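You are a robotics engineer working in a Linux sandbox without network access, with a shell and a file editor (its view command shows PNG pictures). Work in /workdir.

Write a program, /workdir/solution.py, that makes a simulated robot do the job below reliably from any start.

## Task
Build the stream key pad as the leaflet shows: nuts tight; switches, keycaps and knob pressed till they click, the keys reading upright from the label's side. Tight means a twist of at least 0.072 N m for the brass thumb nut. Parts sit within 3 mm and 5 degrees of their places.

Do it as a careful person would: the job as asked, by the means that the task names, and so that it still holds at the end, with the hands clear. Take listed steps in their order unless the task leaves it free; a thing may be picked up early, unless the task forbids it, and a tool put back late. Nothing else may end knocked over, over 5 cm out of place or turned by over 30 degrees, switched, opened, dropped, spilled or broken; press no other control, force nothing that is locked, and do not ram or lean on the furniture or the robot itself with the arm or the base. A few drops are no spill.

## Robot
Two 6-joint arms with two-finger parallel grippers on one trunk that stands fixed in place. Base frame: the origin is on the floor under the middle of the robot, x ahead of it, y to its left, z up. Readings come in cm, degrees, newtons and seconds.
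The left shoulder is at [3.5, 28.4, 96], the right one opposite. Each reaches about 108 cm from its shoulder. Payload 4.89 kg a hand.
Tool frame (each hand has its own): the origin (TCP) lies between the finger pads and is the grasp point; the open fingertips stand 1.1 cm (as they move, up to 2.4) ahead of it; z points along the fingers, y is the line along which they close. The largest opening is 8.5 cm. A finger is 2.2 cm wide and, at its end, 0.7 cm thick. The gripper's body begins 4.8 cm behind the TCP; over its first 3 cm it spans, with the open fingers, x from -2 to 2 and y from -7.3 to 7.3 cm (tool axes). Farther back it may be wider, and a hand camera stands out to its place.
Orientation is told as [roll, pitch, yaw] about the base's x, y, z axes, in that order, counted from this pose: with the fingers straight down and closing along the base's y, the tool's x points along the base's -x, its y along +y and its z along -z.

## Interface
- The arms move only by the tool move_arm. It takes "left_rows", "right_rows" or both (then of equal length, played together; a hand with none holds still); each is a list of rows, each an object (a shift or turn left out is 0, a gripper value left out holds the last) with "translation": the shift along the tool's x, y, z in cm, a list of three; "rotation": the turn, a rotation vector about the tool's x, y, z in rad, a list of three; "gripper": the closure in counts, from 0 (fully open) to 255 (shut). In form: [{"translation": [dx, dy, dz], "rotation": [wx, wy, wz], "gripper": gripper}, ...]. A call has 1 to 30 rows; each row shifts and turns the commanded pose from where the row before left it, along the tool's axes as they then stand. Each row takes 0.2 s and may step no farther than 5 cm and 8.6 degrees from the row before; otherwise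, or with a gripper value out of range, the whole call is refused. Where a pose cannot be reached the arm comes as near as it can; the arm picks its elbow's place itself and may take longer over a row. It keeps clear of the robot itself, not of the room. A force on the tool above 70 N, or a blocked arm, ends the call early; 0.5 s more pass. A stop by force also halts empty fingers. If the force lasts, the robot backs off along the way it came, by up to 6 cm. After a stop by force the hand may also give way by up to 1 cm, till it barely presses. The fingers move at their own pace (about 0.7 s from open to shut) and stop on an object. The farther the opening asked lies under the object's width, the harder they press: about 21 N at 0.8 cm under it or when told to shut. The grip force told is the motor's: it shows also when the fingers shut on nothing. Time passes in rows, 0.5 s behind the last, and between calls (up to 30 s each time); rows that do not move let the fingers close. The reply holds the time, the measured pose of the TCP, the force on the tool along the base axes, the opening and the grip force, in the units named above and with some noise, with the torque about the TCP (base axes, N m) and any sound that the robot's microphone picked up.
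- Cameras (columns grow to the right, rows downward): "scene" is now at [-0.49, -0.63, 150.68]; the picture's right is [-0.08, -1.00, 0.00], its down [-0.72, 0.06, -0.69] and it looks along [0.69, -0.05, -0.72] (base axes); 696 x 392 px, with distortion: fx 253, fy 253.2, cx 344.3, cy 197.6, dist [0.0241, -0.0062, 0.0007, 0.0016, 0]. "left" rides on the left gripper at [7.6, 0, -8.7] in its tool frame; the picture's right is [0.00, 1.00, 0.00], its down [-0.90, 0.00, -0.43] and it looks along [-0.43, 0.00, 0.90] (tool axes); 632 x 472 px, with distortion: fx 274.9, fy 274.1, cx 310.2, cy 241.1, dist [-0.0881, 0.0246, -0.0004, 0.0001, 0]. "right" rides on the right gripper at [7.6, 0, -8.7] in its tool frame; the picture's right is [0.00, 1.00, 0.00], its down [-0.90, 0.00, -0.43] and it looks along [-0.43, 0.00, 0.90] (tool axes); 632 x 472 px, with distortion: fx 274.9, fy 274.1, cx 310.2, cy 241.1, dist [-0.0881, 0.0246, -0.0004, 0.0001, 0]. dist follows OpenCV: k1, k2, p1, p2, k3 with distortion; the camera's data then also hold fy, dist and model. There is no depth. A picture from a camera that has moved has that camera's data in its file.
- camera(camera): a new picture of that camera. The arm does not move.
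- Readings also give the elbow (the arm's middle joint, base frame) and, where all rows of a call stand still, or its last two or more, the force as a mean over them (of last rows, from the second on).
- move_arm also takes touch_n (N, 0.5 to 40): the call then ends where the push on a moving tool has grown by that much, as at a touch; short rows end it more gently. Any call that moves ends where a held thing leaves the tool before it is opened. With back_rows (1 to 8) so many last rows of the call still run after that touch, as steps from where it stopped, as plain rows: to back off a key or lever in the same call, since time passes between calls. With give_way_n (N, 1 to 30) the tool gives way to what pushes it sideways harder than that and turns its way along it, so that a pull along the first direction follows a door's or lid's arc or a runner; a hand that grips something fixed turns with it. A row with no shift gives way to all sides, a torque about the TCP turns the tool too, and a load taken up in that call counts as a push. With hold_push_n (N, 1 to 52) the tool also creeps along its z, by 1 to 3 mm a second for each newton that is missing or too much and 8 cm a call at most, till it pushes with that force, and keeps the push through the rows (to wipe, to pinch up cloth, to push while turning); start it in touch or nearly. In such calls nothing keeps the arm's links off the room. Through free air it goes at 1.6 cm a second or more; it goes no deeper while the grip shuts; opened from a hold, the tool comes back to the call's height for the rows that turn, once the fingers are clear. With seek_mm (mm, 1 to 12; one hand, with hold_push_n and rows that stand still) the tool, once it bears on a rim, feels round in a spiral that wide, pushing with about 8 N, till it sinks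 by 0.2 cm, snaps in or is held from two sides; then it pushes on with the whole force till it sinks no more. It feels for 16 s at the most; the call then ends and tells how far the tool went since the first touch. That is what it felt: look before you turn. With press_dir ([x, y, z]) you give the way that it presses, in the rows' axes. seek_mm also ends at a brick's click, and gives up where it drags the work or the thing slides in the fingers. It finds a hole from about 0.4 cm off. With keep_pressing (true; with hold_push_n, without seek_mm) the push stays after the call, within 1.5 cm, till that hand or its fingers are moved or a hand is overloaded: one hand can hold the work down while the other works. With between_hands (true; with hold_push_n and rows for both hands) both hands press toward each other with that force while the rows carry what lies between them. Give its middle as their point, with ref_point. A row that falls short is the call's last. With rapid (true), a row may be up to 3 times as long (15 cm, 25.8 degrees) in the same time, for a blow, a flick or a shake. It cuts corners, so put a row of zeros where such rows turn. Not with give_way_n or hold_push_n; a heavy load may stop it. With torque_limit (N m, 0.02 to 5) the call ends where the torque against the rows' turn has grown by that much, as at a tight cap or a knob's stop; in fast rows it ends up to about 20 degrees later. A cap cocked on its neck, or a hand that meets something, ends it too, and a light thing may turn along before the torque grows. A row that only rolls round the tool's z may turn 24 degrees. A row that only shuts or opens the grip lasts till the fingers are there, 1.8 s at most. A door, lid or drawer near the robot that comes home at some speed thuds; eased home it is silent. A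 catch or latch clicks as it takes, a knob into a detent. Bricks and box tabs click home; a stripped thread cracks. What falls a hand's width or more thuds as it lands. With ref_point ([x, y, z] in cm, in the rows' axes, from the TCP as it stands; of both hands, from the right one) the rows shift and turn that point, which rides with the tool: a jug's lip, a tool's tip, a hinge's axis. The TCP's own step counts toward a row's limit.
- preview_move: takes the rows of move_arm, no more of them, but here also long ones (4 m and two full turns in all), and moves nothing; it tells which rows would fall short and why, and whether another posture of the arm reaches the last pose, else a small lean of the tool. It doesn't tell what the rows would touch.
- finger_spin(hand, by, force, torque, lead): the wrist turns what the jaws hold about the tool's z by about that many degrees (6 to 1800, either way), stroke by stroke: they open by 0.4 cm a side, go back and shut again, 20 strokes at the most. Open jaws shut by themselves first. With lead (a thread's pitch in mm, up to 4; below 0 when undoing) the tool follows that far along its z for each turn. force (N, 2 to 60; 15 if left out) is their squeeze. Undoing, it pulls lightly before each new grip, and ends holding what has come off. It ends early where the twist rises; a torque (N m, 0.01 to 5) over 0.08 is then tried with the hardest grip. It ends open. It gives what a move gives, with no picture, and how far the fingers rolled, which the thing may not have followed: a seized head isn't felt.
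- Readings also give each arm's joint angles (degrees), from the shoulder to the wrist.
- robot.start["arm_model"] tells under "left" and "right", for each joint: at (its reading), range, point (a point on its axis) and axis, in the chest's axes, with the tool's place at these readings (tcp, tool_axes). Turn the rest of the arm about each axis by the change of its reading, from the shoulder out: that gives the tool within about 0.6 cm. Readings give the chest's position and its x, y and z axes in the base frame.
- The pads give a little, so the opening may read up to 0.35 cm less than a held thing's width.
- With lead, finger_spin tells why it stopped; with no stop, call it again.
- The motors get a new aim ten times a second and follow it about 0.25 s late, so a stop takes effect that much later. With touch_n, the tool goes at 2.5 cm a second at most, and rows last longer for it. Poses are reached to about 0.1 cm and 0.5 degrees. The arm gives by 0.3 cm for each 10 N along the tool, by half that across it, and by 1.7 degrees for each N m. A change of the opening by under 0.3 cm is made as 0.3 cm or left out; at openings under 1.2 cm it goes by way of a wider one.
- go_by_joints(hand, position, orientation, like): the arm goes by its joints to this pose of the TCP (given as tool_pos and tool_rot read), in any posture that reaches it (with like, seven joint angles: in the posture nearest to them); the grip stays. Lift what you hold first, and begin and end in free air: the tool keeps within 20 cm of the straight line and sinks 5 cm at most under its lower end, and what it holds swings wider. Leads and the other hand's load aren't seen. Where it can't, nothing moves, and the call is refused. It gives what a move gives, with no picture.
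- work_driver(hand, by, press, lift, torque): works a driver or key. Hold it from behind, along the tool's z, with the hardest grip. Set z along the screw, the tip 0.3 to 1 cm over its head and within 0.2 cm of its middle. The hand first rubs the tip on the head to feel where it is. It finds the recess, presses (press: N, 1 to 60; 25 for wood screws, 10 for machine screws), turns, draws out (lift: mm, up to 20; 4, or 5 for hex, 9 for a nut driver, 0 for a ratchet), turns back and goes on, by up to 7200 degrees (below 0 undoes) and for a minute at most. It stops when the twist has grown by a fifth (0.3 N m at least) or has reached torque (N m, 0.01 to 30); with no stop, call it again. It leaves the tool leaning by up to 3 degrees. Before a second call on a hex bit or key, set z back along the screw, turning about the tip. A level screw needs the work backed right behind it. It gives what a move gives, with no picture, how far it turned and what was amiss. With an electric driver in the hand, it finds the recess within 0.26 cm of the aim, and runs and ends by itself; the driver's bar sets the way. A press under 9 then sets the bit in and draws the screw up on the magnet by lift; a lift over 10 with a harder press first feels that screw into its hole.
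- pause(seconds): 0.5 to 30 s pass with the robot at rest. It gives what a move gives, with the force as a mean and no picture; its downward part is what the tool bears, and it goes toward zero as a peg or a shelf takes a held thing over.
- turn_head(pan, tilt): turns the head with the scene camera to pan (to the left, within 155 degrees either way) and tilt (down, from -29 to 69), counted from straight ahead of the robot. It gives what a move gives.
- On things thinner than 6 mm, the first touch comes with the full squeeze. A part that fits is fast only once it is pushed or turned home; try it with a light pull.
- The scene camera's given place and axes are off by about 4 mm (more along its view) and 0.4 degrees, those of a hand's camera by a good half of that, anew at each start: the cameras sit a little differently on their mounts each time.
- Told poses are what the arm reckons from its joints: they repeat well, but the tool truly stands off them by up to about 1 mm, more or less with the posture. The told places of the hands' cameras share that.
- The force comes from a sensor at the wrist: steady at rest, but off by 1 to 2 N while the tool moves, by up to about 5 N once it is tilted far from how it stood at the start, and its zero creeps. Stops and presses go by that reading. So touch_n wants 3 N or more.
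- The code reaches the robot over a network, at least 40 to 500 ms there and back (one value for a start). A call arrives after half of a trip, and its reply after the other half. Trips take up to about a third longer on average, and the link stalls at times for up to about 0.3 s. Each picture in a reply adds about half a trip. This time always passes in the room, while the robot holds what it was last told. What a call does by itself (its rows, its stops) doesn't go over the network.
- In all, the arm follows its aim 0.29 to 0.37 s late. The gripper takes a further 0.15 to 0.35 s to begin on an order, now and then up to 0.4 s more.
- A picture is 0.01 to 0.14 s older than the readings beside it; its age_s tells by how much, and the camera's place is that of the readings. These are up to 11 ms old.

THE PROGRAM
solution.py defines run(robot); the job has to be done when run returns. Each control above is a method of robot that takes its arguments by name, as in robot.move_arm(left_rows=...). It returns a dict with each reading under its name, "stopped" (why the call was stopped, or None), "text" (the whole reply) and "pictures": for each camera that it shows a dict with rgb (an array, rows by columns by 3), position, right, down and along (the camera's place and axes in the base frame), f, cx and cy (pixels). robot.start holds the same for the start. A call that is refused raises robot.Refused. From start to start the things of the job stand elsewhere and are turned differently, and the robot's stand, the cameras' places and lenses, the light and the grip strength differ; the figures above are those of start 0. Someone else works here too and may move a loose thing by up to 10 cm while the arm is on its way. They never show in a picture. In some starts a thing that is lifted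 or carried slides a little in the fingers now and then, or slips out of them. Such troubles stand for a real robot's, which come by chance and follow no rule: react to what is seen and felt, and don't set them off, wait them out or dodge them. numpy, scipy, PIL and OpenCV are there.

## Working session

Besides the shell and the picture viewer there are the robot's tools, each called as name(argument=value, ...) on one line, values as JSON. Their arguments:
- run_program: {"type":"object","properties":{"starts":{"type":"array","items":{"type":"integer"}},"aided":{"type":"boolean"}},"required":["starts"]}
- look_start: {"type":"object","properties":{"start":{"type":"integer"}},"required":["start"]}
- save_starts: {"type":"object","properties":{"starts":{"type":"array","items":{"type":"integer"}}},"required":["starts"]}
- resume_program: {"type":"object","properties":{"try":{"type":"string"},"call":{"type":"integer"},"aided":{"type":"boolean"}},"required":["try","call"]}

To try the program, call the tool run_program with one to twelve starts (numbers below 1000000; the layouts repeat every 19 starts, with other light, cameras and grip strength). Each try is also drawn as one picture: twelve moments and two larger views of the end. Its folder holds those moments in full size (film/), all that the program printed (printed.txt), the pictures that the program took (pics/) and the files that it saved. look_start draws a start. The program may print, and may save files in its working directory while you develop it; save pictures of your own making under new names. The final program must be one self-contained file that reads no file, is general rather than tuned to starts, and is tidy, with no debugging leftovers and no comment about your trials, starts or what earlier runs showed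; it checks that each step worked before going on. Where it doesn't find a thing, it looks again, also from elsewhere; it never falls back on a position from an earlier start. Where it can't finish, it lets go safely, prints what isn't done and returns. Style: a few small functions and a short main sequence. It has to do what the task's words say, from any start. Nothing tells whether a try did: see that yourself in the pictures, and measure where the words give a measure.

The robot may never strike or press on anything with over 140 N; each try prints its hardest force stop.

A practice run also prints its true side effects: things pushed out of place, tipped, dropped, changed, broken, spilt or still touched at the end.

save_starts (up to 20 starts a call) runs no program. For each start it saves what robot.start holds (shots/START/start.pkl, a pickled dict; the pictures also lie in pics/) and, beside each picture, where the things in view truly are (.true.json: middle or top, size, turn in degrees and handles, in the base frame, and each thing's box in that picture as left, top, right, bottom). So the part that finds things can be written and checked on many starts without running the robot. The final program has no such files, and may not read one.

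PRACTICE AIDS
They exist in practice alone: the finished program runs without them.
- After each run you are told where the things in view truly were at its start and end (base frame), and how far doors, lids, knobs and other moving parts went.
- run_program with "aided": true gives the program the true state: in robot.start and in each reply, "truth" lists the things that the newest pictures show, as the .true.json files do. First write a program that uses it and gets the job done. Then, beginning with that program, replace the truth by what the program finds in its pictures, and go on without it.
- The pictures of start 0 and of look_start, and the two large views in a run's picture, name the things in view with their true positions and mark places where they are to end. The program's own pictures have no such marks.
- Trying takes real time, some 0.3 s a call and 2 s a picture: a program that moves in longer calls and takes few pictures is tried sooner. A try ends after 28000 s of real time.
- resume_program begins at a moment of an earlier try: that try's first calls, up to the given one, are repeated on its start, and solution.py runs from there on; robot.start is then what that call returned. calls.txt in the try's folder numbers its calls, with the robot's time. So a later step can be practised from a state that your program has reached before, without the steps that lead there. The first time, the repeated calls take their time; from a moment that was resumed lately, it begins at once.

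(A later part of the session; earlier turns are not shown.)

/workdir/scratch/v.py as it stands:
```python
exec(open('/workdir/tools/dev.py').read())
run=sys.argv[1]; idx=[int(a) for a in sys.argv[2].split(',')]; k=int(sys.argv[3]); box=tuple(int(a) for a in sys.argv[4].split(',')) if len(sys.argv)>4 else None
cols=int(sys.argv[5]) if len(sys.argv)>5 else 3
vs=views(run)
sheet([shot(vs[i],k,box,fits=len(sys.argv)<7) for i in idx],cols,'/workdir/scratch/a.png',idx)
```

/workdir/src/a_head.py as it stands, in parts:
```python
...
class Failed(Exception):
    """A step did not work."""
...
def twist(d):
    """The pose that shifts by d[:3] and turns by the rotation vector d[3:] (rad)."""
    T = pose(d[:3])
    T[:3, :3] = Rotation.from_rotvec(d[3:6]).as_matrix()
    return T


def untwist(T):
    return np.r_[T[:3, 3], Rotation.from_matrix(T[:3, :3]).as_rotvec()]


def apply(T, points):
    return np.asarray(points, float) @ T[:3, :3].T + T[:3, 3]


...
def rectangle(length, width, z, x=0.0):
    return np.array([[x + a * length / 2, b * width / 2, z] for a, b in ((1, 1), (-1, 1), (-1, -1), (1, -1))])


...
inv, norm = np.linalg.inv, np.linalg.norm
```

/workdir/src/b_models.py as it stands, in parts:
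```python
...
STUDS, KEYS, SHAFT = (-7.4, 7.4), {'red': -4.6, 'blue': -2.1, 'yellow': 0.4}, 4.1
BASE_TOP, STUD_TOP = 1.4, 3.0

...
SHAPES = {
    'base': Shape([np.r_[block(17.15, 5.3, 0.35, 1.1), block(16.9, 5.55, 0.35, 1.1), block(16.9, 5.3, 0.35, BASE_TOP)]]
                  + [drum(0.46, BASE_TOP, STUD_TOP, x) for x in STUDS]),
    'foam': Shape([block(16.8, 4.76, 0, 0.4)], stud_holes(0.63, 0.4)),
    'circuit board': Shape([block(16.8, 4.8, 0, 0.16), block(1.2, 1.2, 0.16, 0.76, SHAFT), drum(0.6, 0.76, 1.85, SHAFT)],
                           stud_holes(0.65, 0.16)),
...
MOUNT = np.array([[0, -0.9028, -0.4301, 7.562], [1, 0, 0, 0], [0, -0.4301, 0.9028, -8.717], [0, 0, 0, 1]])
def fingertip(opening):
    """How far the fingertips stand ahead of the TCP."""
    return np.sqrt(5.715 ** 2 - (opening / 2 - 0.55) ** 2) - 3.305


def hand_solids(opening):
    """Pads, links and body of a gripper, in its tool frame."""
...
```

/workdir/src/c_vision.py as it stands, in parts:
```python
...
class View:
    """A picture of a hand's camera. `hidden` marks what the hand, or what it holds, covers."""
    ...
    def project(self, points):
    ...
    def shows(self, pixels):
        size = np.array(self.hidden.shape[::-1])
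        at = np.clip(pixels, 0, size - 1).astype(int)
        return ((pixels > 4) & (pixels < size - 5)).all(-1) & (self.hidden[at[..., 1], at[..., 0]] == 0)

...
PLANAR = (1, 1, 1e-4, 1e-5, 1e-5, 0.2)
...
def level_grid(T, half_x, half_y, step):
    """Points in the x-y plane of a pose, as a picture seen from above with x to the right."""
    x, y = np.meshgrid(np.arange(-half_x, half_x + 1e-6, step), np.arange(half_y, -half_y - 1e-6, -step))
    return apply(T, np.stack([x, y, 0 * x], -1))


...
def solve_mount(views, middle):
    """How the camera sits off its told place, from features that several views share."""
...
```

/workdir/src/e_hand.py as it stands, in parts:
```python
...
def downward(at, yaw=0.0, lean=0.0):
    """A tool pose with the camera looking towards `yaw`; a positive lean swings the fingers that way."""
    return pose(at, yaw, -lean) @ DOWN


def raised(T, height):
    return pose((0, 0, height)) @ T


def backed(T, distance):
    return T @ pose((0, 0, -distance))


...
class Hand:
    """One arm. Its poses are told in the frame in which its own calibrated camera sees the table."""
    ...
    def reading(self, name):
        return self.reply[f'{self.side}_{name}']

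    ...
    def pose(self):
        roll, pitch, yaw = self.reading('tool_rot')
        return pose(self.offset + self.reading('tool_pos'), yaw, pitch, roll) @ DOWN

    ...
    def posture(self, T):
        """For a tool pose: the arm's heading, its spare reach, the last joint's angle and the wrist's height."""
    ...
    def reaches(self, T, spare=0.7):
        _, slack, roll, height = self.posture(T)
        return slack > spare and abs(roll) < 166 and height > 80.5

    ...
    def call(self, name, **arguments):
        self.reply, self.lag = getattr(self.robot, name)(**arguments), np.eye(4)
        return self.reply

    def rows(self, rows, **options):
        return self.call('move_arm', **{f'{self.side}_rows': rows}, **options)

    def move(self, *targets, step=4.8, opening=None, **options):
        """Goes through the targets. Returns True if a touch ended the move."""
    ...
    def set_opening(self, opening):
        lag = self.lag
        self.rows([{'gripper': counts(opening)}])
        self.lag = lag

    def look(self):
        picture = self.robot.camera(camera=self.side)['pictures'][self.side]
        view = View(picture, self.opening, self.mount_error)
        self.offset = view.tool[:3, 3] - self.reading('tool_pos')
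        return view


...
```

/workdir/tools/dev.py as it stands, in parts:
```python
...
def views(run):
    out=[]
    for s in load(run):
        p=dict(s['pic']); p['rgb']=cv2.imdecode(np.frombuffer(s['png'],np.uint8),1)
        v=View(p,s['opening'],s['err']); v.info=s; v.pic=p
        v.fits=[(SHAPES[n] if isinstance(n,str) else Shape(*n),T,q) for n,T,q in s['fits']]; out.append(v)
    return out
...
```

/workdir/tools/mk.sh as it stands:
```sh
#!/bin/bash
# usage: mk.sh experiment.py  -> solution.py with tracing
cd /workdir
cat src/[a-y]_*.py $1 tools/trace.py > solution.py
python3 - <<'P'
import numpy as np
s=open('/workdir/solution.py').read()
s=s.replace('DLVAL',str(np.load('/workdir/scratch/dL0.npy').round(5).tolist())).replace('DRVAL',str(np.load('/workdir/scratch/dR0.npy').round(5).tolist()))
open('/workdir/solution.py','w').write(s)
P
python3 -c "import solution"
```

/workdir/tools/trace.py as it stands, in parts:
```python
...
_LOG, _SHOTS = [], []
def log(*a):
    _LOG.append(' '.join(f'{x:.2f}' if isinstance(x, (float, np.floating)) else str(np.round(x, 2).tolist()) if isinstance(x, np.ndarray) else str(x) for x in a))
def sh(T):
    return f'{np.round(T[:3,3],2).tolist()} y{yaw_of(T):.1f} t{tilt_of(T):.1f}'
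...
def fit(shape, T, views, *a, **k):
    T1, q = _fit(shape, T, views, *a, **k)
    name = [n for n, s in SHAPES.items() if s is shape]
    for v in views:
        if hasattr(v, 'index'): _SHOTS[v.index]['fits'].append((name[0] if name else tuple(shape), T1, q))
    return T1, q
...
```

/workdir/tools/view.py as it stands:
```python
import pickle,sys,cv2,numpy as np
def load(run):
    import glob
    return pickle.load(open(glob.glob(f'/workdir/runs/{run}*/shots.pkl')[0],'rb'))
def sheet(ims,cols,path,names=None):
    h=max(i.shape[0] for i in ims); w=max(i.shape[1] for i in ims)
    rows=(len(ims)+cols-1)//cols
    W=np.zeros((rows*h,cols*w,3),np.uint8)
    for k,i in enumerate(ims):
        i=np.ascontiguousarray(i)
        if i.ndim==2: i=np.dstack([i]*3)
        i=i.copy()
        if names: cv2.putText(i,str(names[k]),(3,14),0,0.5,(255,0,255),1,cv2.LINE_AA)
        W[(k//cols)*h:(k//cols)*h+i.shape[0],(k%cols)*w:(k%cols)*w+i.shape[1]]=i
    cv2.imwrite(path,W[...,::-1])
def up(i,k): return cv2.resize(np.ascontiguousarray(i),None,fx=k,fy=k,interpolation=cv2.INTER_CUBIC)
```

resume_program(try="007_start0", call=128)

```text
start 0: the program ran to its end; ended at 495 s after 73 calls; force stops 0; side effects: none; picture: runs/008_start0/film.png
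truly, at the start (base frame, cm): stream pad base middle [79.5, -3.5, 74.2], turned -17.0 degrees; pink foam sheet middle [84.2, 20.1, 73.7], turned -90.0 degrees; green circuit board middle [76.2, 20.0, 74.4], turned -90.0 degrees; silver switch plate middle [68.2, 20.0, 73.7], turned -90.0 degrees; brass thumb nut middle [83.4, -11.8, 73.3], turned -76.0 degrees; brass thumb nut middle [99.4, -25.8, 72.6], turned -15.0 degrees; red pad switch middle [73.2, -16.2, 73.5], turned 133.0 degrees; red pad keycap middle [64.9, 4.1, 73.2], turned 56.0 degrees; blue pad switch middle [68.1, -35.2, 72.8], turned 147.0 degrees; blue pad keycap middle [67.5, -25.0, 73.2], turned 54.0 degrees; yellow pad switch middle [62.6, -9.5, 73.5], turned 128.0 degrees; yellow pad keycap middle [69.1, -11.5, 73.2], turned 38.0 degrees; black volume knob middle [81.2, -23.7, 73.5], turned -9.0 degrees; key pad kit board middle [74.8, -0.5, 72.7], turned -90.0 degrees
truly, at the end (base frame, cm): stream pad base middle [78.7, -2.2, 74.2], turned -11.0 degrees; pink foam sheet middle [78.8, -2.2, 74.3], turned -11.0 degrees; green circuit board middle [78.7, -2.1, 75.4], turned -11.0 degrees; silver switch plate middle [78.7, -2.1, 74.9], turned -11.0 degrees; brass thumb nut middle [86.0, -3.6, 75.7], turned -114.0 degrees; red pad switch middle [74.2, -1.3, 75.5], turned 79.0 degrees; red pad keycap middle [74.2, -1.3, 76.3], turned -11.0 degrees; blue pad switch middle [68.1, -35.2, 72.8], turned 147.0 degrees; yellow pad switch middle [62.6, -9.5, 73.5], turned 128.0 degrees; yellow pad keycap middle [69.2, -11.5, 73.2], turned 38.0 degrees; black volume knob middle [82.7, -2.9, 76.4], turned -20.0 degrees; key pad kit board middle [74.8, -0.5, 72.7], turned -90.0 degrees; leaflet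 middle [110.4, 4.2, 85.3], turned -101.0 degrees; folded purple t-shirt middle [96.4, -47.6, 73.0], turned -91.0 degrees; folded purple t-shirt middle [97.0, -48.2, 75.1], turned -89.0 degrees
```

```bash
cd /workdir && cat runs/008_start0/log.txt | cut -c1-200 | grep -v shot; python3 scratch/v.py 008 3,5,6,7,10,12,13,14 3 250,230,370,370 4
```

```text
  #1 356.8 r  [75.13,-2.08,79.57] [0.1,0.1,-16.5] F[0.2,0.1,0.0] Tz-0.02 w3.2 0.2 
  #2 358.3 r  [79.45,-3.4,83.68] [-0.4,0.0,-16.5] F[-0.3,-0.1,-0.4] Tz-0.02 w3.2 0.1 
plate [79.44, -3.35, 74.68] y-16.9 t0.0 0.81
  #4 360.7 r  [64.91,4.0,79.62] [-0.3,-0.2,-13.9] F[0.4,-0.5,-0.3] Tz0.0 w3.6 0.2 
  #6 364.3 r  [64.92,3.98,79.62] [-0.2,-0.2,56.2] F[0.1,0.1,-0.4] Tz-0.01 w3.6 0.0 
keycap [64.8, 4.18, 72.7] y56.9 t0.0 1.00
  #8 366.6 r  [64.93,4.12,75.15] [0.2,0.1,56.6] F[-0.5,-0.7,0.0] Tz0.01 w3.6 0.1 
  #9 368.2 r  [64.93,4.12,75.17] [0.2,0.1,56.6] F[-0.5,-0.5,0.2] Tz0.01 w1.72 14.7 
  #10 370.0 r  [64.87,4.09,80.2] [-0.2,0.3,57.1] F[-0.2,0.1,-1.1] Tz-0.02 w1.72 14.9 
  #11 373.1 r  [75.14,-2.2,82.73] [0.2,-0.2,-17.2] F[-0.2,0.0,-0.3] Tz-0.02 w1.72 15.3 
held [0.06, -0.0, 0.0, 0.02, -0.13, 0.11] 1.00
plate [79.57, -3.35, 74.68] y-16.8 t0.0 0.64
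  #13 375.4 r  [75.24,-2.12,79.93] [0.1,0.2,-17.1] F[-0.1,-0.2,-0.5] Tz-0.01 w1.72 14.8 
over [-0.02, 0.01, 1.65, -0.08, -0.03, 0.13]
  #15 378.4 r {'touch_n': 3} [75.22,-2.1,78.44] [0.1,0.2,-17.1] F[-0.3,-0.2,1.2] Tz-0.01 w1.72 14.6 stopped in row 8 (right hand): the force on the tool changed by as much as was asked; the commanded 
down [-0.04, 0.02, 0.16, -0.08, -0.03, 0.13]
  #17 380.7 r {'hold_push_n': 4} [75.23,-2.09,78.43] [0.1,0.2,-17.1] F[-1.2,0.0,4.0] Tz-0.01 w1.72 14.4 
pushed [-0.03, 0.05, 0.16, -0.08, -0.03, 0.13]
  #18 382.4 r {'hold_push_n': 8} [75.24,-2.07,78.42] [0.1,0.2,-17.1] F[-2.2,-0.8,8.2] Tz-0.01 w1.72 14.8 
pushed [-0.03, 0.07, 0.15, -0.08, -0.03, 0.13]
  #19 384.2 r {'hold_push_n': 12} [75.23,-2.07,78.32] [0.0,0.3,-17.1] F[-4.4,-1.8,11.2] Tz-0.01 w1.72 14.3 heard: snap
pushed [-0.04, 0.06, 0.05, -0.18, 0.07, 0.13]
  #21 386.2 r  [75.23,-2.07,78.32] [0.0,0.3,-17.1] F[-4.3,-1.7,11.1] Tz-0.01 w1.72 14.0 
  #22 388.2 r  [75.22,-2.08,78.32] [0.0,0.2,-17.1] F[-0.5,0.0,0.4] Tz-0.01 w3.2 0.1 
  #23 389.7 r  [75.3,-2.1,81.82] [0.1,0.2,-17.1] F[0.4,-0.5,-1.0] Tz-0.02 w3.2 0.1 
  #24 391.2 r  [75.29,-2.1,81.8] [0.0,0.2,-17.1] F[0.4,-0.4,-0.7] Tz-0.02 w3.2 0.0 
sits [-0.0, -0.0, -0.2, 0.0, -0.0, -0.29] 0.85
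  #26 393.3 r  [75.25,-2.11,85.31] [0.1,0.2,-17.1] F[0.1,-0.4,0.2] Tz-0.03 w3.2 0.0 
  #27 395.9 r  [81.16,-23.79,79.54] [0.2,0.2,-70.3] F[0.1,0.3,0.2] Tz-0.01 w3.6 0.1 
  #29 399.6 r  [81.19,-23.78,79.58] [0.0,0.1,-0.2] F[-0.1,-0.4,0.1] Tz-0.01 w3.6 0.1 
knob [81.12, -23.55, 72.7] y-0.0 t0.0 0.78
  #31 401.8 r  [81.16,-23.7,75.28] [0.0,0.1,-0.2] F[0.2,-0.4,0.0] Tz-0.01 w3.6 0.1 
  #32 404.2 r  [81.16,-23.7,75.28] [0.0,0.1,-0.2] F[0.6,-0.5,-0.3] Tz-0.01 w2.16 20.9 
  #33 405.9 r  [81.16,-23.66,80.33] [0.0,0.1,-0.2] F[0.1,0.2,-0.6] Tz-0.02 w2.16 20.3 
  #34 408.9 r  [83.49,-4.75,82.36] [0.0,-0.1,-16.7] F[0.0,-0.3,-0.8] Tz-0.02 w2.16 20.7 
held [0.07, -0.05, 0.0, -0.03, 0.23, -0.0] 0.98
plate [79.5, -3.34, 74.68] y-16.9 t0.0 0.85
  #36 412.0 r  [83.35,-4.53,79.54] [0.0,-0.2,-17.2] F[-0.2,-0.9,0.0] Tz-0.01 w2.16 20.3 
over [-0.08, 0.03, 1.7, -0.03, -0.07, -0.09]
  #38 414.6 r {'touch_n': 3} [83.35,-4.55,78.69] [0.1,-0.1,-17.1] F[-0.7,0.2,-0.5] Tz-0.02 w2.16 20.2 stopped in row 6 (right hand): the force on the tool changed by as much as was asked; the commande
down [-0.08, 0.02, 0.85, 0.07, 0.03, 0.01]
  #40 416.8 r {'hold_push_n': 4} [83.37,-4.54,78.17] [0.1,-0.2,-17.2] F[-0.3,-1.2,3.6] Tz-0.01 w2.16 20.3 
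pushed [-0.01, 0.03, 0.3, 0.07, -0.07, -0.09]
  #41 418.6 r {'hold_push_n': 8} [83.4,-4.53,78.12] [0.1,-0.2,-17.1] F[-1.2,-1.4,8.7] Tz0.0 w2.16 20.8 
pushed [0.01, 0.05, 0.25, 0.07, -0.07, 0.01]
  #42 420.3 r {'hold_push_n': 12} [83.4,-4.53,78.09] [0.1,-0.2,-17.2] F[-3.2,-2.4,12.7] Tz-0.01 w2.16 20.9 
pushed [0.01, 0.05, 0.22, 0.07, -0.07, -0.09]
  #43 422.0 r {'hold_push_n': 16} [83.43,-4.53,78.06] [0.1,-0.3,-17.2] F[-3.6,-2.9,15.4] Tz-0.01 w2.16 20.6 
pushed [0.05, 0.05, 0.19, 0.07, -0.17, -0.09]
  #44 423.8 r {'hold_push_n': 20} [83.39,-4.55,77.84] [0.1,-0.5,-17.1] F[-2.8,-2.5,17.9] Tz0.03 w2.12 20.0 heard: snap
pushed [0.02, 0.02, -0.03, 0.07, -0.37, 0.01]
  #46 425.8 r  [83.4,-4.55,77.85] [0.1,-0.5,-17.1] F[-2.8,-2.4,17.6] Tz0.03 w2.12 20.3 
  #47 427.7 r  [83.4,-4.55,77.84] [0.1,-0.5,-17.1] F[-0.1,-0.5,0.1] Tz0.0 w3.16 0.1 
  #48 429.2 r  [83.34,-4.52,80.82] [0.0,0.0,-17.1] F[-0.3,0.1,-0.8] Tz-0.02 w3.16 0.2 
  #49 430.8 r  [83.34,-4.52,80.8] [0.0,0.0,-17.1] F[-0.3,0.3,-0.6] Tz-0.02 w3.16 0.0 
sits [0.0, 0.0, 0.12, -0.0, -0.0, 0.0] 0.83
  #51 432.8 r  [83.33,-4.53,84.29] [0.0,0.0,-17.1] F[0.0,-0.4,-0.5] Tz-0.03 w3.16 0.1 
  #52 435.5 r  [86.74,-5.57,81.71] [-0.2,-0.1,-77.1] F[0.1,0.0,-0.5] Tz-0.02 w2.88 0.1 
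plate [79.44, -3.3, 74.68] y-16.7 t0.0 0.82
  #54 438.3 r  [86.67,-5.63,77.54] [-0.1,0.2,-76.6] F[3.0,-0.6,-4.2] Tz0.01 w2.8 0.0 
  #55 451.4 r finger_spin{'by': 60,'lead': 0.7,'torque': 0.1} [86.65,-5.77,77.71] [0.0,0.2,-112.4] F[4.6,-1.9,-1.6] Tz-0.03 w2.8 0.0 fingers rolled: 1.0 / strokes: 2 / stopped: the twist at the wrist 
plate [79.27, -3.11, 74.68] y-17.3 t0.0 0.26
  #57 472.9 r finger_spin{'by': 60,'lead': 0.7,'torque': 0.13} [86.34,-5.65,77.49] [0.3,0.1,-67.3] F[-0.4,-0.3,-0.2] Tz-0.01 w0.0 13.1 fingers rolled: 0.0 / strokes: 0 / stopped: the grip shut on noth
plate [79.42, -3.14, 74.68] y-19.5 t0.0 0.09
  #59 474.8 r pause{'seconds': 0.5} [86.34,-5.65,77.49] [0.3,0.1,-67.3] F[-0.3,-0.3,-0.4] Tz-0.01 w0.0 13.6 
  #60 475.9 r  [86.34,-5.65,77.49] [0.3,0.1,-67.3] F[-0.4,-0.5,-0.1] Tz-0.02 w0.0 13.2 
  #61 477.4 r  [86.34,-5.65,77.5] [0.3,0.1,-69.4] F[0.2,-0.5,-1.0] Tz-0.01 w0.0 13.3 
[0.06, 0.05, -0.01]
  #62 479.0 r  [86.34,-5.65,77.5] [0.2,0.1,-71.8] F[0.5,-0.4,-0.7] Tz-0.01 w0.0 13.7 
[0.03, 0.09, -0.01]
  #63 480.6 r  [86.34,-5.66,77.5] [0.2,0.1,-74.1] F[-0.1,-0.6,-1.0] Tz-0.01 w0.0 13.1 
[0.07, 0.02, -0.01]
  #64 482.1 r  [86.34,-5.66,77.5] [0.3,0.1,-76.3] F[0.2,-0.6,0.0] Tz-0.01 w0.0 13.8 
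[0.06, 0.05, -0.01]
  #65 483.6 r  [86.35,-5.66,77.5] [0.3,0.1,-78.6] F[-0.6,-0.2,0.3] Tz-0.02 w0.0 13.4 
[0.01, -0.06, -0.02]
  #66 485.1 r  [86.35,-5.66,77.49] [0.3,0.1,-81.1] F[-0.4,-0.1,-0.4] Tz-0.02 w0.0 12.9 
[0.01, -0.03, -0.02]
  #67 486.8 r  [86.35,-5.66,77.5] [0.3,0.1,-83.1] F[-0.3,0.0,-1.0] Tz-0.02 w0.0 13.4 
[-0.02, -0.03, -0.02]
  #68 488.3 r  [86.35,-5.66,77.51] [0.3,0.1,-85.6] F[0.6,-0.2,-0.7] Tz-0.01 w0.0 13.4 
[0.01, 0.1, -0.01]
  #69 489.8 r  [86.35,-5.66,77.5] [0.3,0.1,-87.7] F[0.1,0.1,-0.6] Tz-0.02 w0.0 13.6 
[-0.03, 0.03, -0.02]
  #70 491.3 r  [86.36,-5.66,77.5] [0.3,0.1,-90.0] F[0.0,0.5,-0.5] Tz-0.02 w0.0 12.8 
[-0.09, 0.01, -0.02]
plate [79.51, -3.14, 74.68] y-20.0 t0.0 0.12
  #72 493.6 r  [86.37,-5.67,77.46] [0.3,0.1,-90.0] F[0.2,-0.2,1.1] Tz-0.01 w3.0 0.1 
  #73 494.9 r  [86.39,-5.69,81.49] [0.3,0.1,-90.0] F[-0.4,0.1,-0.2] Tz-0.02 w3.0 0.1 
real 374
```

View /workdir/scratch/a.png

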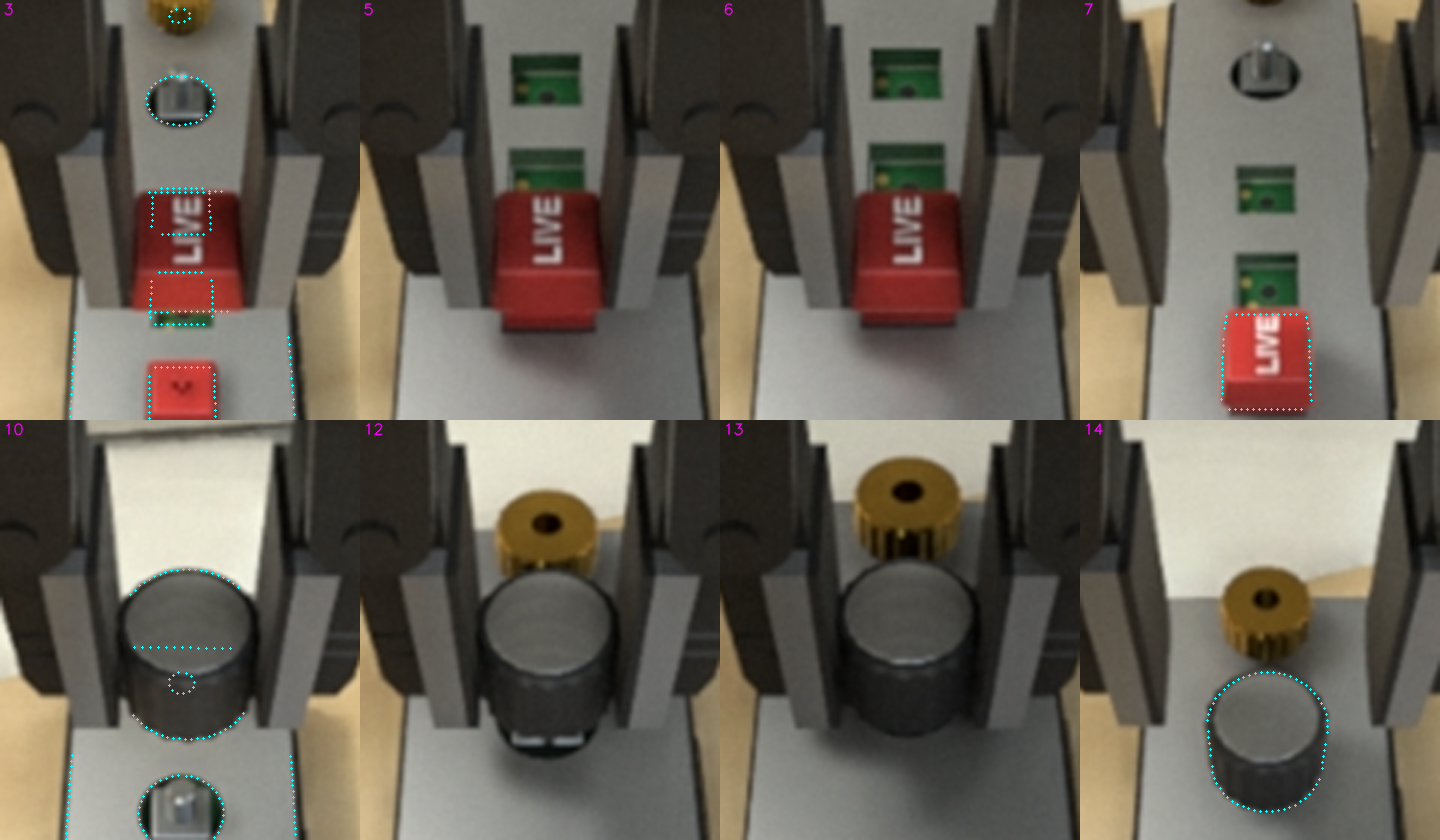

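```bash
cd /workdir && cat > scratch/ex8.py <<'E'

DL, DR = DLVAL, DRVAL
K = np.array([1, 1, 1, 57.3, 57.3, 57.3])
def run(robot):
    L, R = Hand(robot, 'left'), Hand(robot, 'right')
    L.mount_error, R.mount_error = twist(np.array(DL)), twist(np.array(DR))
    P = pose((79.45, -3.4, 74.68), -16.9)
    def see():
        nonlocal P
        v = R.look(); P, q = fit(SHAPES['plate'], P, [v], PLANAR, (10, 8, 6, 4, 3, 2, 1.5)); log('plate', sh(P), q)
    see()
    for tq in (0.1, 0.12, 0.15):
        R.call('finger_spin', hand='right', by=60, lead=0.7, torque=tq); see()
    R.call('pause', seconds=0.5); log(R.reading('wrist_torque'))
    R.set_opening(0)
    R.call('pause', seconds=0.5); log(R.reading('wrist_torque'))
    for k in range(8):
        R.rows([{'rotation': [0, 0, 0.03]}, {}, {}]); log(R.reading('wrist_torque'))
    see()
    R.set_opening(2.9); see()
    R.set_opening(0)
    R.rows([{}] * 4, hold_push_n=12)
    for k in range(4):
        R.rows([{'rotation': [0, 0, 0.05]}, {}, {}], hold_push_n=12); log(R.reading('wrist_torque'))
    see()
    R.set_opening(2.9)
    R.rows([{'translation': [0, 0, -2]}] * 3 + [{}])
    R.move(P @ downward((0, 0, 8)), opening=7.5); see()
    G = P @ downward((0, 0, -1.95 + 0.5 + fingertip(5.6)))
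    R.move(G, step=1.5); R.set_opening(4)
    R.call('pause', seconds=0.5)
    R.move(raised(G, 3), step=1); R.call('pause', seconds=0.5)
    G = downward((70, 5, G[2, 3]), 45)
    R.move(raised(G, 3)); R.move(raised(G, -0.3), step=0.4, touch_n=3)
    R.set_opening(7.5); R.move(raised(R.pose, 8))
E
tools/mk.sh scratch/ex8.py
```

```text
(no output)
```

resume_program(try="007_start0", call=104)

```text
start 0: the program ran to its end; ended at 414 s after 41 calls; force stops 0; side effects: none; picture: runs/009_start0/film.png
truly, at the start (base frame, cm): stream pad base middle [79.5, -3.5, 74.2], turned -17.0 degrees; pink foam sheet middle [84.2, 20.1, 73.7], turned -90.0 degrees; green circuit board middle [76.2, 20.0, 74.4], turned -90.0 degrees; silver switch plate middle [68.2, 20.0, 73.7], turned -90.0 degrees; brass thumb nut middle [83.4, -11.8, 73.3], turned -76.0 degrees; brass thumb nut middle [99.4, -25.8, 72.6], turned -15.0 degrees; red pad switch middle [73.2, -16.2, 73.5], turned 133.0 degrees; red pad keycap middle [64.9, 4.1, 73.2], turned 56.0 degrees; blue pad switch middle [68.1, -35.2, 72.8], turned 147.0 degrees; blue pad keycap middle [67.5, -25.0, 73.2], turned 54.0 degrees; yellow pad switch middle [62.6, -9.5, 73.5], turned 128.0 degrees; yellow pad keycap middle [69.1, -11.5, 73.2], turned 38.0 degrees; black volume knob middle [81.2, -23.7, 73.5], turned -9.0 degrees; key pad kit board middle [74.8, -0.5, 72.7], turned -90.0 degrees
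truly, at the end (base frame, cm): stream pad base middle [70.3, 4.7, 74.6], turned 45.0 degrees; pink foam sheet middle [70.3, 4.7, 74.7], turned 45.0 degrees; green circuit board middle [70.4, 4.6, 75.8], turned 45.0 degrees; silver switch plate middle [70.4, 4.7, 75.2], turned 45.0 degrees; brass thumb nut middle [75.7, 9.8, 76.1], turned -98.0 degrees; red pad switch middle [73.2, -16.2, 73.5], turned 133.0 degrees; red pad keycap middle [64.9, 4.1, 73.2], turned 56.0 degrees; yellow pad keycap middle [69.1, -11.5, 73.2], turned 38.0 degrees; key pad kit board middle [74.8, -0.5, 72.7], turned -90.0 degrees; leaflet middle [110.4, 4.2, 85.3], turned -101.0 degrees
```

```bash
cd /workdir && cat runs/009_start0/log.txt | cut -c1-260 | grep -v shot
```

```text
plate [79.44, -3.39, 74.68] y-16.8 t0.0 0.86
  #2 331.1 r finger_spin{'by': 60,'lead': 0.7,'torque': 0.1} [86.54,-5.55,77.76] [0.3,0.6,13.2] F[0.0,0.0,-0.8] Tz-0.01 w2.88 0.1 fingers rolled: 0.0 / strokes: 2 / stopped: the twist at the wrist rose to the torque asked for
plate [79.44, -3.39, 74.68] y-16.8 t0.0 0.86
  #4 344.3 r finger_spin{'by': 60,'lead': 0.7,'torque': 0.12} [86.54,-5.55,77.75] [0.2,0.6,9.4] F[-0.1,-0.7,0.1] Tz-0.01 w2.88 0.0 fingers rolled: 0.0 / strokes: 2 / stopped: the twist at the wrist rose to the torque asked for
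plate [79.44, -3.39, 74.68] y-16.8 t0.0 0.95
  #6 361.1 r finger_spin{'by': 60,'lead': 0.7,'torque': 0.15} [86.54,-5.56,77.75] [0.0,0.5,-26.3] F[0.0,-0.2,0.1] Tz-0.02 w2.84 0.0 fingers rolled: 47.0 / strokes: 2 / stopped: the twist at the wrist rose to the torque asked for
plate [79.44, -3.41, 74.68] y-16.8 t0.0 0.88
  #8 362.9 r pause{'seconds': 0.5} [86.54,-5.56,77.75] [0.0,0.5,-26.3] F[0.1,-0.3,0.1] Tz-0.01 w2.84 0.0 
[0.03, 0.05, -0.01]
  #9 364.5 r  [86.54,-5.56,77.75] [0.1,0.5,-26.3] F[0.6,-0.2,0.2] Tz-0.02 w1.8 20.9 
  #10 365.8 r pause{'seconds': 0.5} [86.54,-5.56,77.75] [0.0,0.5,-26.3] F[-0.4,-0.6,0.6] Tz0.01 w1.8 20.6 
[0.07, 0.04, 0.01]
  #11 367.4 r  [86.54,-5.56,77.74] [0.0,0.5,-28.1] F[-1.4,-0.3,0.5] Tz0.06 w1.84 21.0 
[-0.01, -0.01, 0.06]
  #12 369.0 r  [86.54,-5.56,77.74] [0.0,0.5,-29.7] F[0.1,0.2,-0.2] Tz0.07 w1.84 20.6 
[-0.1, 0.06, 0.07]
  #13 370.5 r  [86.54,-5.56,77.74] [0.0,0.5,-31.6] F[-0.8,-0.1,0.5] Tz0.06 w1.84 20.5 
[-0.04, 0.05, 0.06]
  #14 372.1 r  [86.54,-5.56,77.74] [0.0,0.5,-33.2] F[0.4,0.0,-0.4] Tz0.06 w1.84 20.7 
[-0.02, 0.02, 0.06]
  #15 373.6 r  [86.54,-5.56,77.74] [0.0,0.5,-35.0] F[1.6,0.0,-0.7] Tz0.09 w1.84 21.0 
[-0.04, 0.09, 0.09]
  #16 375.1 r  [86.54,-5.56,77.74] [0.0,0.5,-36.5] F[-0.5,0.1,0.6] Tz0.13 w1.84 20.7 
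[-0.06, 0.05, 0.13]
  #17 376.7 r  [86.54,-5.56,77.74] [-0.1,0.5,-38.5] F[-0.6,0.1,0.2] Tz-0.02 w1.84 21.3 
[-0.04, -0.02, -0.02]
  #18 378.2 r  [86.54,-5.56,77.74] [-0.1,0.5,-40.1] F[-0.6,0.1,-0.6] Tz0.11 w1.88 21.1 
[0.0, -0.14, 0.11]
plate [79.41, -3.4, 74.68] y-16.8 t0.0 0.88
  #20 380.2 r  [86.53,-5.56,77.74] [-0.1,0.5,-40.2] F[-0.3,-0.3,-0.5] Tz-0.02 w2.88 0.0 
plate [79.41, -3.4, 74.68] y-16.8 t0.0 0.89
  #22 382.2 r  [86.54,-5.56,77.74] [-0.1,0.5,-40.2] F[-1.2,-0.6,-0.3] Tz-0.01 w1.88 20.7 
  #23 384.0 r {'hold_push_n': 12} [86.54,-5.57,77.59] [0.0,0.4,-40.2] F[-3.9,-1.5,11.0] Tz-0.01 w1.8 20.9 
  #24 385.5 r {'hold_push_n': 12} [86.54,-5.57,77.58] [0.0,0.4,-43.0] F[-4.2,-1.5,11.4] Tz0.0 w1.8 20.9 
[-0.04, 0.05, 0.0]
  #25 387.0 r {'hold_push_n': 12} [86.53,-5.57,77.58] [0.1,0.3,-45.9] F[-3.6,-1.6,11.9] Tz-0.01 w1.8 20.5 
[-0.01, 0.12, -0.01]
  #26 388.5 r {'hold_push_n': 12} [86.55,-5.57,77.56] [0.0,0.5,-48.6] F[-3.5,-1.3,11.8] Tz-0.01 w1.8 20.5 
[-0.03, 0.13, -0.01]
  #27 390.1 r {'hold_push_n': 12} [86.54,-5.57,77.55] [0.1,0.4,-51.7] F[-3.2,-1.4,11.3] Tz-0.01 w1.8 20.8 
[-0.03, 0.18, -0.01]
plate [79.44, -3.41, 74.68] y-16.8 t0.0 0.95
  #29 392.7 r  [86.55,-5.58,77.55] [0.1,0.5,-51.7] F[0.5,0.1,-0.1] Tz-0.01 w2.92 0.1 
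  #30 394.4 r  [86.53,-5.56,82.8] [0.1,0.5,-51.7] F[0.1,0.2,-0.7] Tz-0.02 w2.92 0.1 
  #31 396.6 r  [79.54,-3.51,82.64] [-0.2,0.1,-16.6] F[0.0,-0.5,0.0] Tz-0.01 w7.52 0.0 
plate [79.43, -3.4, 74.68] y-17.0 t0.0 0.85
  #33 399.2 r  [79.54,-3.53,75.15] [-0.3,0.2,-17.1] F[0.3,-0.1,-0.1] Tz0.0 w7.52 0.0 
  #34 401.0 r  [79.55,-3.48,75.18] [-0.2,0.1,-17.1] F[1.6,1.9,0.3] Tz-0.03 w5.6 21.2 
  #35 402.3 r pause{'seconds': 0.5} [79.55,-3.48,75.18] [-0.2,0.1,-17.1] F[1.0,2.2,0.0] Tz0.01 w5.6 20.9 
  #36 404.1 r  [79.45,-3.49,78.0] [-0.3,0.2,-17.1] F[0.0,-0.5,-7.7] Tz-0.01 w5.6 20.7 
  #37 405.4 r pause{'seconds': 0.5} [79.45,-3.49,78.01] [-0.3,0.2,-17.1] F[-0.2,-0.2,-7.6] Tz-0.01 w5.6 20.7 
  #38 408.4 r  [70.18,4.96,78.17] [0.1,-0.1,44.8] F[-0.1,-0.2,-7.7] Tz-0.03 w5.6 21.0 
  #39 410.9 r {'touch_n': 3} [70.13,4.97,75.91] [-0.3,-0.4,45.3] F[0.2,-0.5,-8.1] Tz-0.02 w5.6 20.7 stopped in row 8 (right hand): the force on the tool changed by as much as was asked; the commanded pose now lies on the row's line,as far along as the tool got
  #40 412.6 r  [70.14,4.98,75.95] [-0.3,-0.4,45.3] F[0.6,-0.1,-0.2] Tz-0.01 w7.48 0.0 
  #41 414.1 r  [70.17,4.87,83.98] [0.1,-0.3,45.3] F[0.0,0.3,-1.0] Tz-0.02 w7.48 0.0 
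real 278
```

```bash
cd /workdir && cat > scratch/t8.py <<'E'
exec(open('/workdir/tools/dev.py').read())
class Rb: start={}
H={s:Hand(Rb,s) for s in ('left','right')}
def truth(k):
    out={}
    for f in glob.glob(f'/workdir/shots/{k}/pics/*.true.json'):
        d=json.load(open(f))
        for t in (d if isinstance(d,list) else d['things']): out[(t['name'],tuple(t['centre']))]=t
    return list(out.values())
for k in range(19):
    tr=truth(k); g=lambda n:[t for t in tr if t['name']==n]
    b=g('stream pad base')[0]; B=pose(b['centre'],b['yaw']); bd=g('key pad kit board')[0]; D=pose(bd['centre'],bd['yaw'])
    sl={s:round(min(H[s].posture(downward(apply(B,(x,0,z))))[1] for x in STUDS for z in (3,9)),1) for s in H}
    c=np.abs(apply(inv(D)@B,rectangle(17.2,5.6,0))[:,:2]).max(0)-(30,15)
    sm=[t for t in tr if max(t['size'])<3]; P=np.array([t['centre'][:2] for t in sm]); d=cdist(P,P)+99*np.eye(len(P))
    q=np.abs(apply(inv(B),np.c_[P,P[:,0]*0])[:,:2])-(8.6,2.8)
    lf=g('leaflet')
    print(k,b['centre'][:2],b['yaw'],'tilt',b['tilt'],sl,'over',c.round(1),'board',bd['centre'][:2],'n',len(sm),'min gap %.1f'%d.min(),'to base %.1f'%norm(np.maximum(q,0),axis=1).min(), 'leaf',lf[0]['centre'] if lf else None, lf[0]['yaw'] if lf else None, lf[0]['size'] if lf and k<2 else '')
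v0=views('008')[0]
def synth(T):
    C=T@MOUNT; p=dict(v0.pic); p.update(position=C[:3,3],right=C[:3,0],down=C[:3,1],along=C[:3,2]); return View(p,8.5,np.eye(4))
grid=level_grid(pose((78,-4,73.3)),32,46,0.25)
ims=[]
for S in ([(62,32,0,0),(62,10,0,0),(80,10,0,15),(82,32,0,15)],[(60,30,20,0),(60,8,-20,0),(78,4,-35,10),(86,18,0,15),(84,34,20,10)],[(64,32,0,0),(64,10,0,0),(84,4,0,15),(86,18,0,15),(84,34,0,15)]):
    n=0
    for s,sg in (('left',1),('right',-1)):
        for x,y,yaw,lean in S:
            T=downward((x,y*sg,96),yaw*sg,lean); v=synth(T); px=v.project(grid)
            if not H[s].reaches(T): print('no reach',s,x,y)
            n=n+v.shows(px)*(norm(grid-v.pose[:3,3],axis=2)<55)
    ims.append(cv2.applyColorMap((np.minimum(n,6)*42).astype(np.uint8),cv2.COLORMAP_JET)[...,::-1])
    print([(n[8:-16,24:-16]==a).mean().round(3) for a in range(5)])
sheet(ims,3,'scratch/a.png')
E
python3 scratch/t8.py
```

```text
0 [79.5, -3.5] -17.0 tilt 0 {'left': np.float64(-1.7), 'right': np.float64(3.5)} over [-21.8  -1.3] board [74.8, -0.5] n 9 min gap 6.2 to base 4.0 leaf None None 
1 [75.4, 6.9] -3.0 tilt 0 {'left': np.float64(7.3), 'right': np.float64(1.1)} over [-23.9  -1.7] board [80.0, 4.0] n 8 min gap 6.5 to base 3.6 leaf None None Traceback (most recent call last):
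  File "/workdir/scratch/t8.py", line 15, in <module>
    sm=[t for t in tr if max(t['size'])<3]; P=np.array([t['centre'][:2] for t in sm]); d=cdist(P,P)+99*np.eye(len(P))
                             ~^^^^^^^^
KeyError: 'size'
```

View /workdir/scratch/a.png

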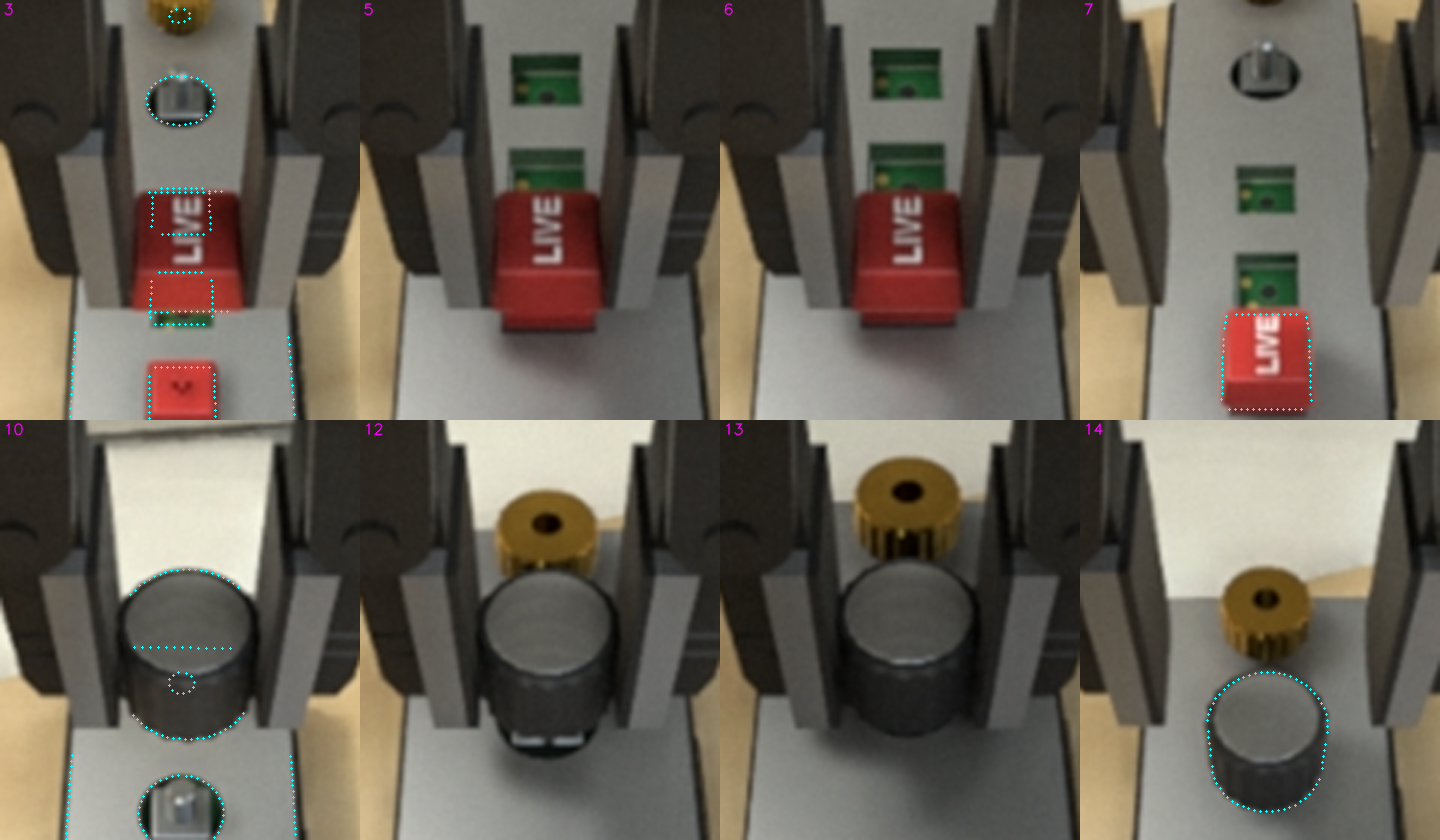

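```bash
cd /workdir && sed -i "s/max(t\['size'\])<3/max(t.get('size',[9]))<3/; s/sl={s:round(min(\(.*\)),1) for s in H}/sl=[round(float(min(\1)),1) for s in H]/; s/lf\[0\]\['size'\] if lf and k<2 else ''/''/" scratch/t8.py && python3 scratch/t8.py
```

```text
0 [79.5, -3.5] -17.0 tilt 0 [-1.7, 3.5] over [-21.8  -1.3] board [74.8, -0.5] n 9 min gap 6.2 to base 4.0 leaf None None 
1 [75.4, 6.9] -3.0 tilt 0 [7.3, 1.1] over [-23.9  -1.7] board [80.0, 4.0] n 8 min gap 6.5 to base 3.6 leaf None None 
2 [78.1, 4.5] -101.0 tilt 0 [8.2, 0.8] over [-16.5  -7.5] board [75.0, 9.0] n 9 min gap 4.5 to base 6.5 leaf None None 
3 [81.7, -10.1] 178.0 tilt 0 [-6.3, 3.0] over [-22.8  -4.6] board [80.0, -6.0] n 8 min gap 4.9 to base 4.2 leaf None None Traceback (most recent call last):
  File "/workdir/scratch/t8.py", line 12, in <module>
    b=g('stream pad base')[0]; B=pose(b['centre'],b['yaw']); bd=g('key pad kit board')[0]; D=pose(bd['centre'],bd['yaw'])
                                                                ~~~~~~~~~~~~~~~~~~~~~~^^^
IndexError: list index out of range
```

```bash
cd /workdir && python3 - <<'P'
s=open('scratch/t8.py').read()
a=s.index("for k in range(19):"); b=s.index("v0=views")
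open('scratch/t8.py','w').write(s[:a]+s[b:])
P
python3 scratch/t8.py
```

```text
[np.float64(0.0), np.float64(0.015), np.float64(0.174), np.float64(0.329), np.float64(0.226)]
[np.float64(0.0), np.float64(0.014), np.float64(0.084), np.float64(0.187), np.float64(0.304)]
[np.float64(0.0), np.float64(0.004), np.float64(0.143), np.float64(0.234), np.float64(0.161)]
```

View /workdir/scratch/a.png

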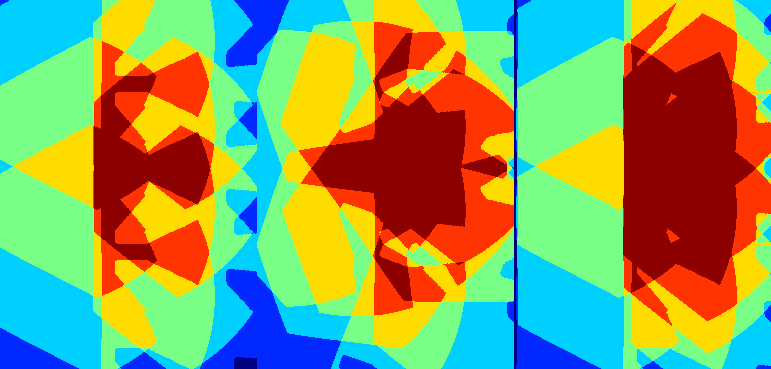

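```bash
cd /workdir && cat > src/f_look.py <<'E'


# ---------------------------------------------------------------- where to look from

def park(hand):
    hand.move(raised(hand.pose, max(0, 86 - hand.pose[2, 3])), downward((48, -42 * hand.inward, 96)))


def calibrate(hand):
    """Finds how the hand's camera sits on its mount by viewing the kit board from many sides."""
    middle, views = np.array([73.0, -5.0 * hand.inward, BOARD]), []
    for yaw, lean, height in ((-120, 0, 8), (-80, 20, 13), (-40, -15, 7), (0, 25, 14), (0, -10, 11), (40, 15, 7),
                              (80, -15, 13), (120, 10, 8)):
        hand.move(backed(downward(middle, hand.inward * (20 - yaw), lean), height), opening=8.5)
        views.append(hand.look())
    hand.mount_error = solve_mount(views, middle)


def overviews(hand):
    views = []
    for x, y, lean in ((64, 10, 0), (84, 4, 15), (86, 18, 15), (84, 34, 15), (64, 32, 0)):
        hand.move(downward((x, -y * hand.inward, 96), 0, lean), opening=8.5)
        views.append(hand.look())
    return views


def viewpoint(hand, at, height, yaw):
    """A tool pose that points at a place from `height` above it, leaning outwards no more than it must."""
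    heading = hand.posture(downward(at))[0]
    for lean in range(0, 50, 5):
        T = pose(at, heading, -lean) @ downward((0, 0, 0), yaw - heading)
        T = backed(T, height / np.cos(np.radians(lean)))
        if hand.reaches(T):
            return T
    raise Failed(f'the {hand.side} hand cannot look at {np.round(at)}')


def close_views(hand, at, height, opening):
    heading, views = hand.posture(downward(at))[0], []
    turns = (-70, 0, 70) if hand.posture(hand.pose)[2] < 0 else (70, 0, -70)
    for turn in turns:
        hand.move(viewpoint(hand, at, height, heading + turn), opening=opening)
        views.append(hand.look())
    return views
E
sed -i 's/^BASE_TOP, STUD_TOP = 1.4, 3.0/TABLE, BOARD = 72.0, 72.7\nBASE_TOP, STUD_TOP = 1.4, 3.0/' src/b_models.py
cat > scratch/ex9.py <<'E'

def run(robot):
    L, R = Hand(robot, 'left'), Hand(robot, 'right')
    things = {}
    def note():
        for s in _SHOTS[-1:]:
            for t in s['pic']['truth'] or []:
                if 'size' in t and any(w in t['name'] for w in ('pad ', 'nut', 'knob', 'foam', 'circuit', 'switch plate')) and 'kit' not in t['name']:
                    k = t['name'] + (str(round(t['centre'][0] / 3)) + str(round(t['centre'][1] / 3)) if 'nut' in t['name'] else '')
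                    things[k] = t
    def tag(n, name):
        for s in _SHOTS[-n:]: s['tag'] = name
    park(R); park(L)
    for h in (L, R):
        calibrate(h); tag(8, 'cal'); log(h.side, untwist(h.mount_error) * [1, 1, 1, 57, 57, 57])
        n = len(_SHOTS); overviews(h); tag(5, 'over')
        for s in _SHOTS[n:]:
            _SHOTS.append(s); note(); _SHOTS.pop()
        if h is L:
            h.move(downward((80, 6, 96), -10, 50)); h.look(); tag(1, 'leaflet')
        park(h)
    for h in (L, R):
        todo = sorted((k for k, t in things.items() if (t['centre'][1] > 0) == (h is L)), key=lambda k: things[k]['centre'][0])
        h.move(downward((65, -20 * h.inward, 86)))
        for k in todo:
            t = things[k]; big = t['size'][0] > 5
            try:
                close_views(h, np.array([*t['centre'][:2], 73.3]) + [0.2, -0.2, 0], 9 if big else 7, 6.5 if big else 3.6); tag(3, k); note()
            except Failed as e: print(k, e)
        park(h)
E
tools/mk.sh scratch/ex9.py; python3 - <<'P'
exec(open('/workdir/tools/dev.py').read())
class Rb: start={}
for s in ('left','right'):
    h=Hand(Rb,s); middle=np.array([73.0, -5.0 * h.inward, BOARD])
    for yaw, lean, height in ((-120, 0, 8), (-80, 20, 13), (-40, -15, 7), (0, 25, 14), (0, -10, 11), (40, 15, 7),(80, -15, 13), (120, 10, 8)):
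        T=backed(downward(middle, h.inward * (20 - yaw), lean), height); print(s,np.round(h.posture(T),1),h.reaches(T), round(min(apply(T,q)[:,2].min() for q in hand_solids(8.5)),1))
P
```

```text
left [-18.8  15.7 121.2 104.9] True 79.6
left [ -9.   18.4  91.1 107.7] True 83.6
left [-22.5   8.5  36.5 102.8] True 78.2
left [-18.5  31.1   1.4 103.1] True 84.0
left [-18.9   8.9   1.1 107.4] True 82.3
left [-23.   21.1 -42.  100.9] True 78.2
left [-11.8  14.2 -71.2 108.6] True 84.0
left [ -22.4   12.  -122.8  104.4] True 79.4
right [  18.8   15.7 -121.2  104.9] True 79.6
right [  9.   18.4 -91.1 107.7] True 83.6
right [ 22.5   8.5 -36.5 102.8] True 78.2
right [ 18.5  31.1  -1.4 103.1] True 84.0
right [ 18.9   8.9  -1.1 107.4] True 82.3
right [ 23.   21.1  42.  100.9] True 78.2
right [ 11.8  14.2  71.2 108.6] True 84.0
right [ 22.4  12.  122.8 104.4] True 79.4
```

```bash
cd /workdir && sed -i 's/turns = (-70, 0, 70) if hand.posture(hand.pose)\[2\] < 0 else (70, 0, -70)/turns = (-70, 0, 70) if hand.posture(hand.pose)[2] > 0 else (70, 0, -70)/' src/f_look.py && tools/mk.sh scratch/ex9.py
```

```text
(no output)
```

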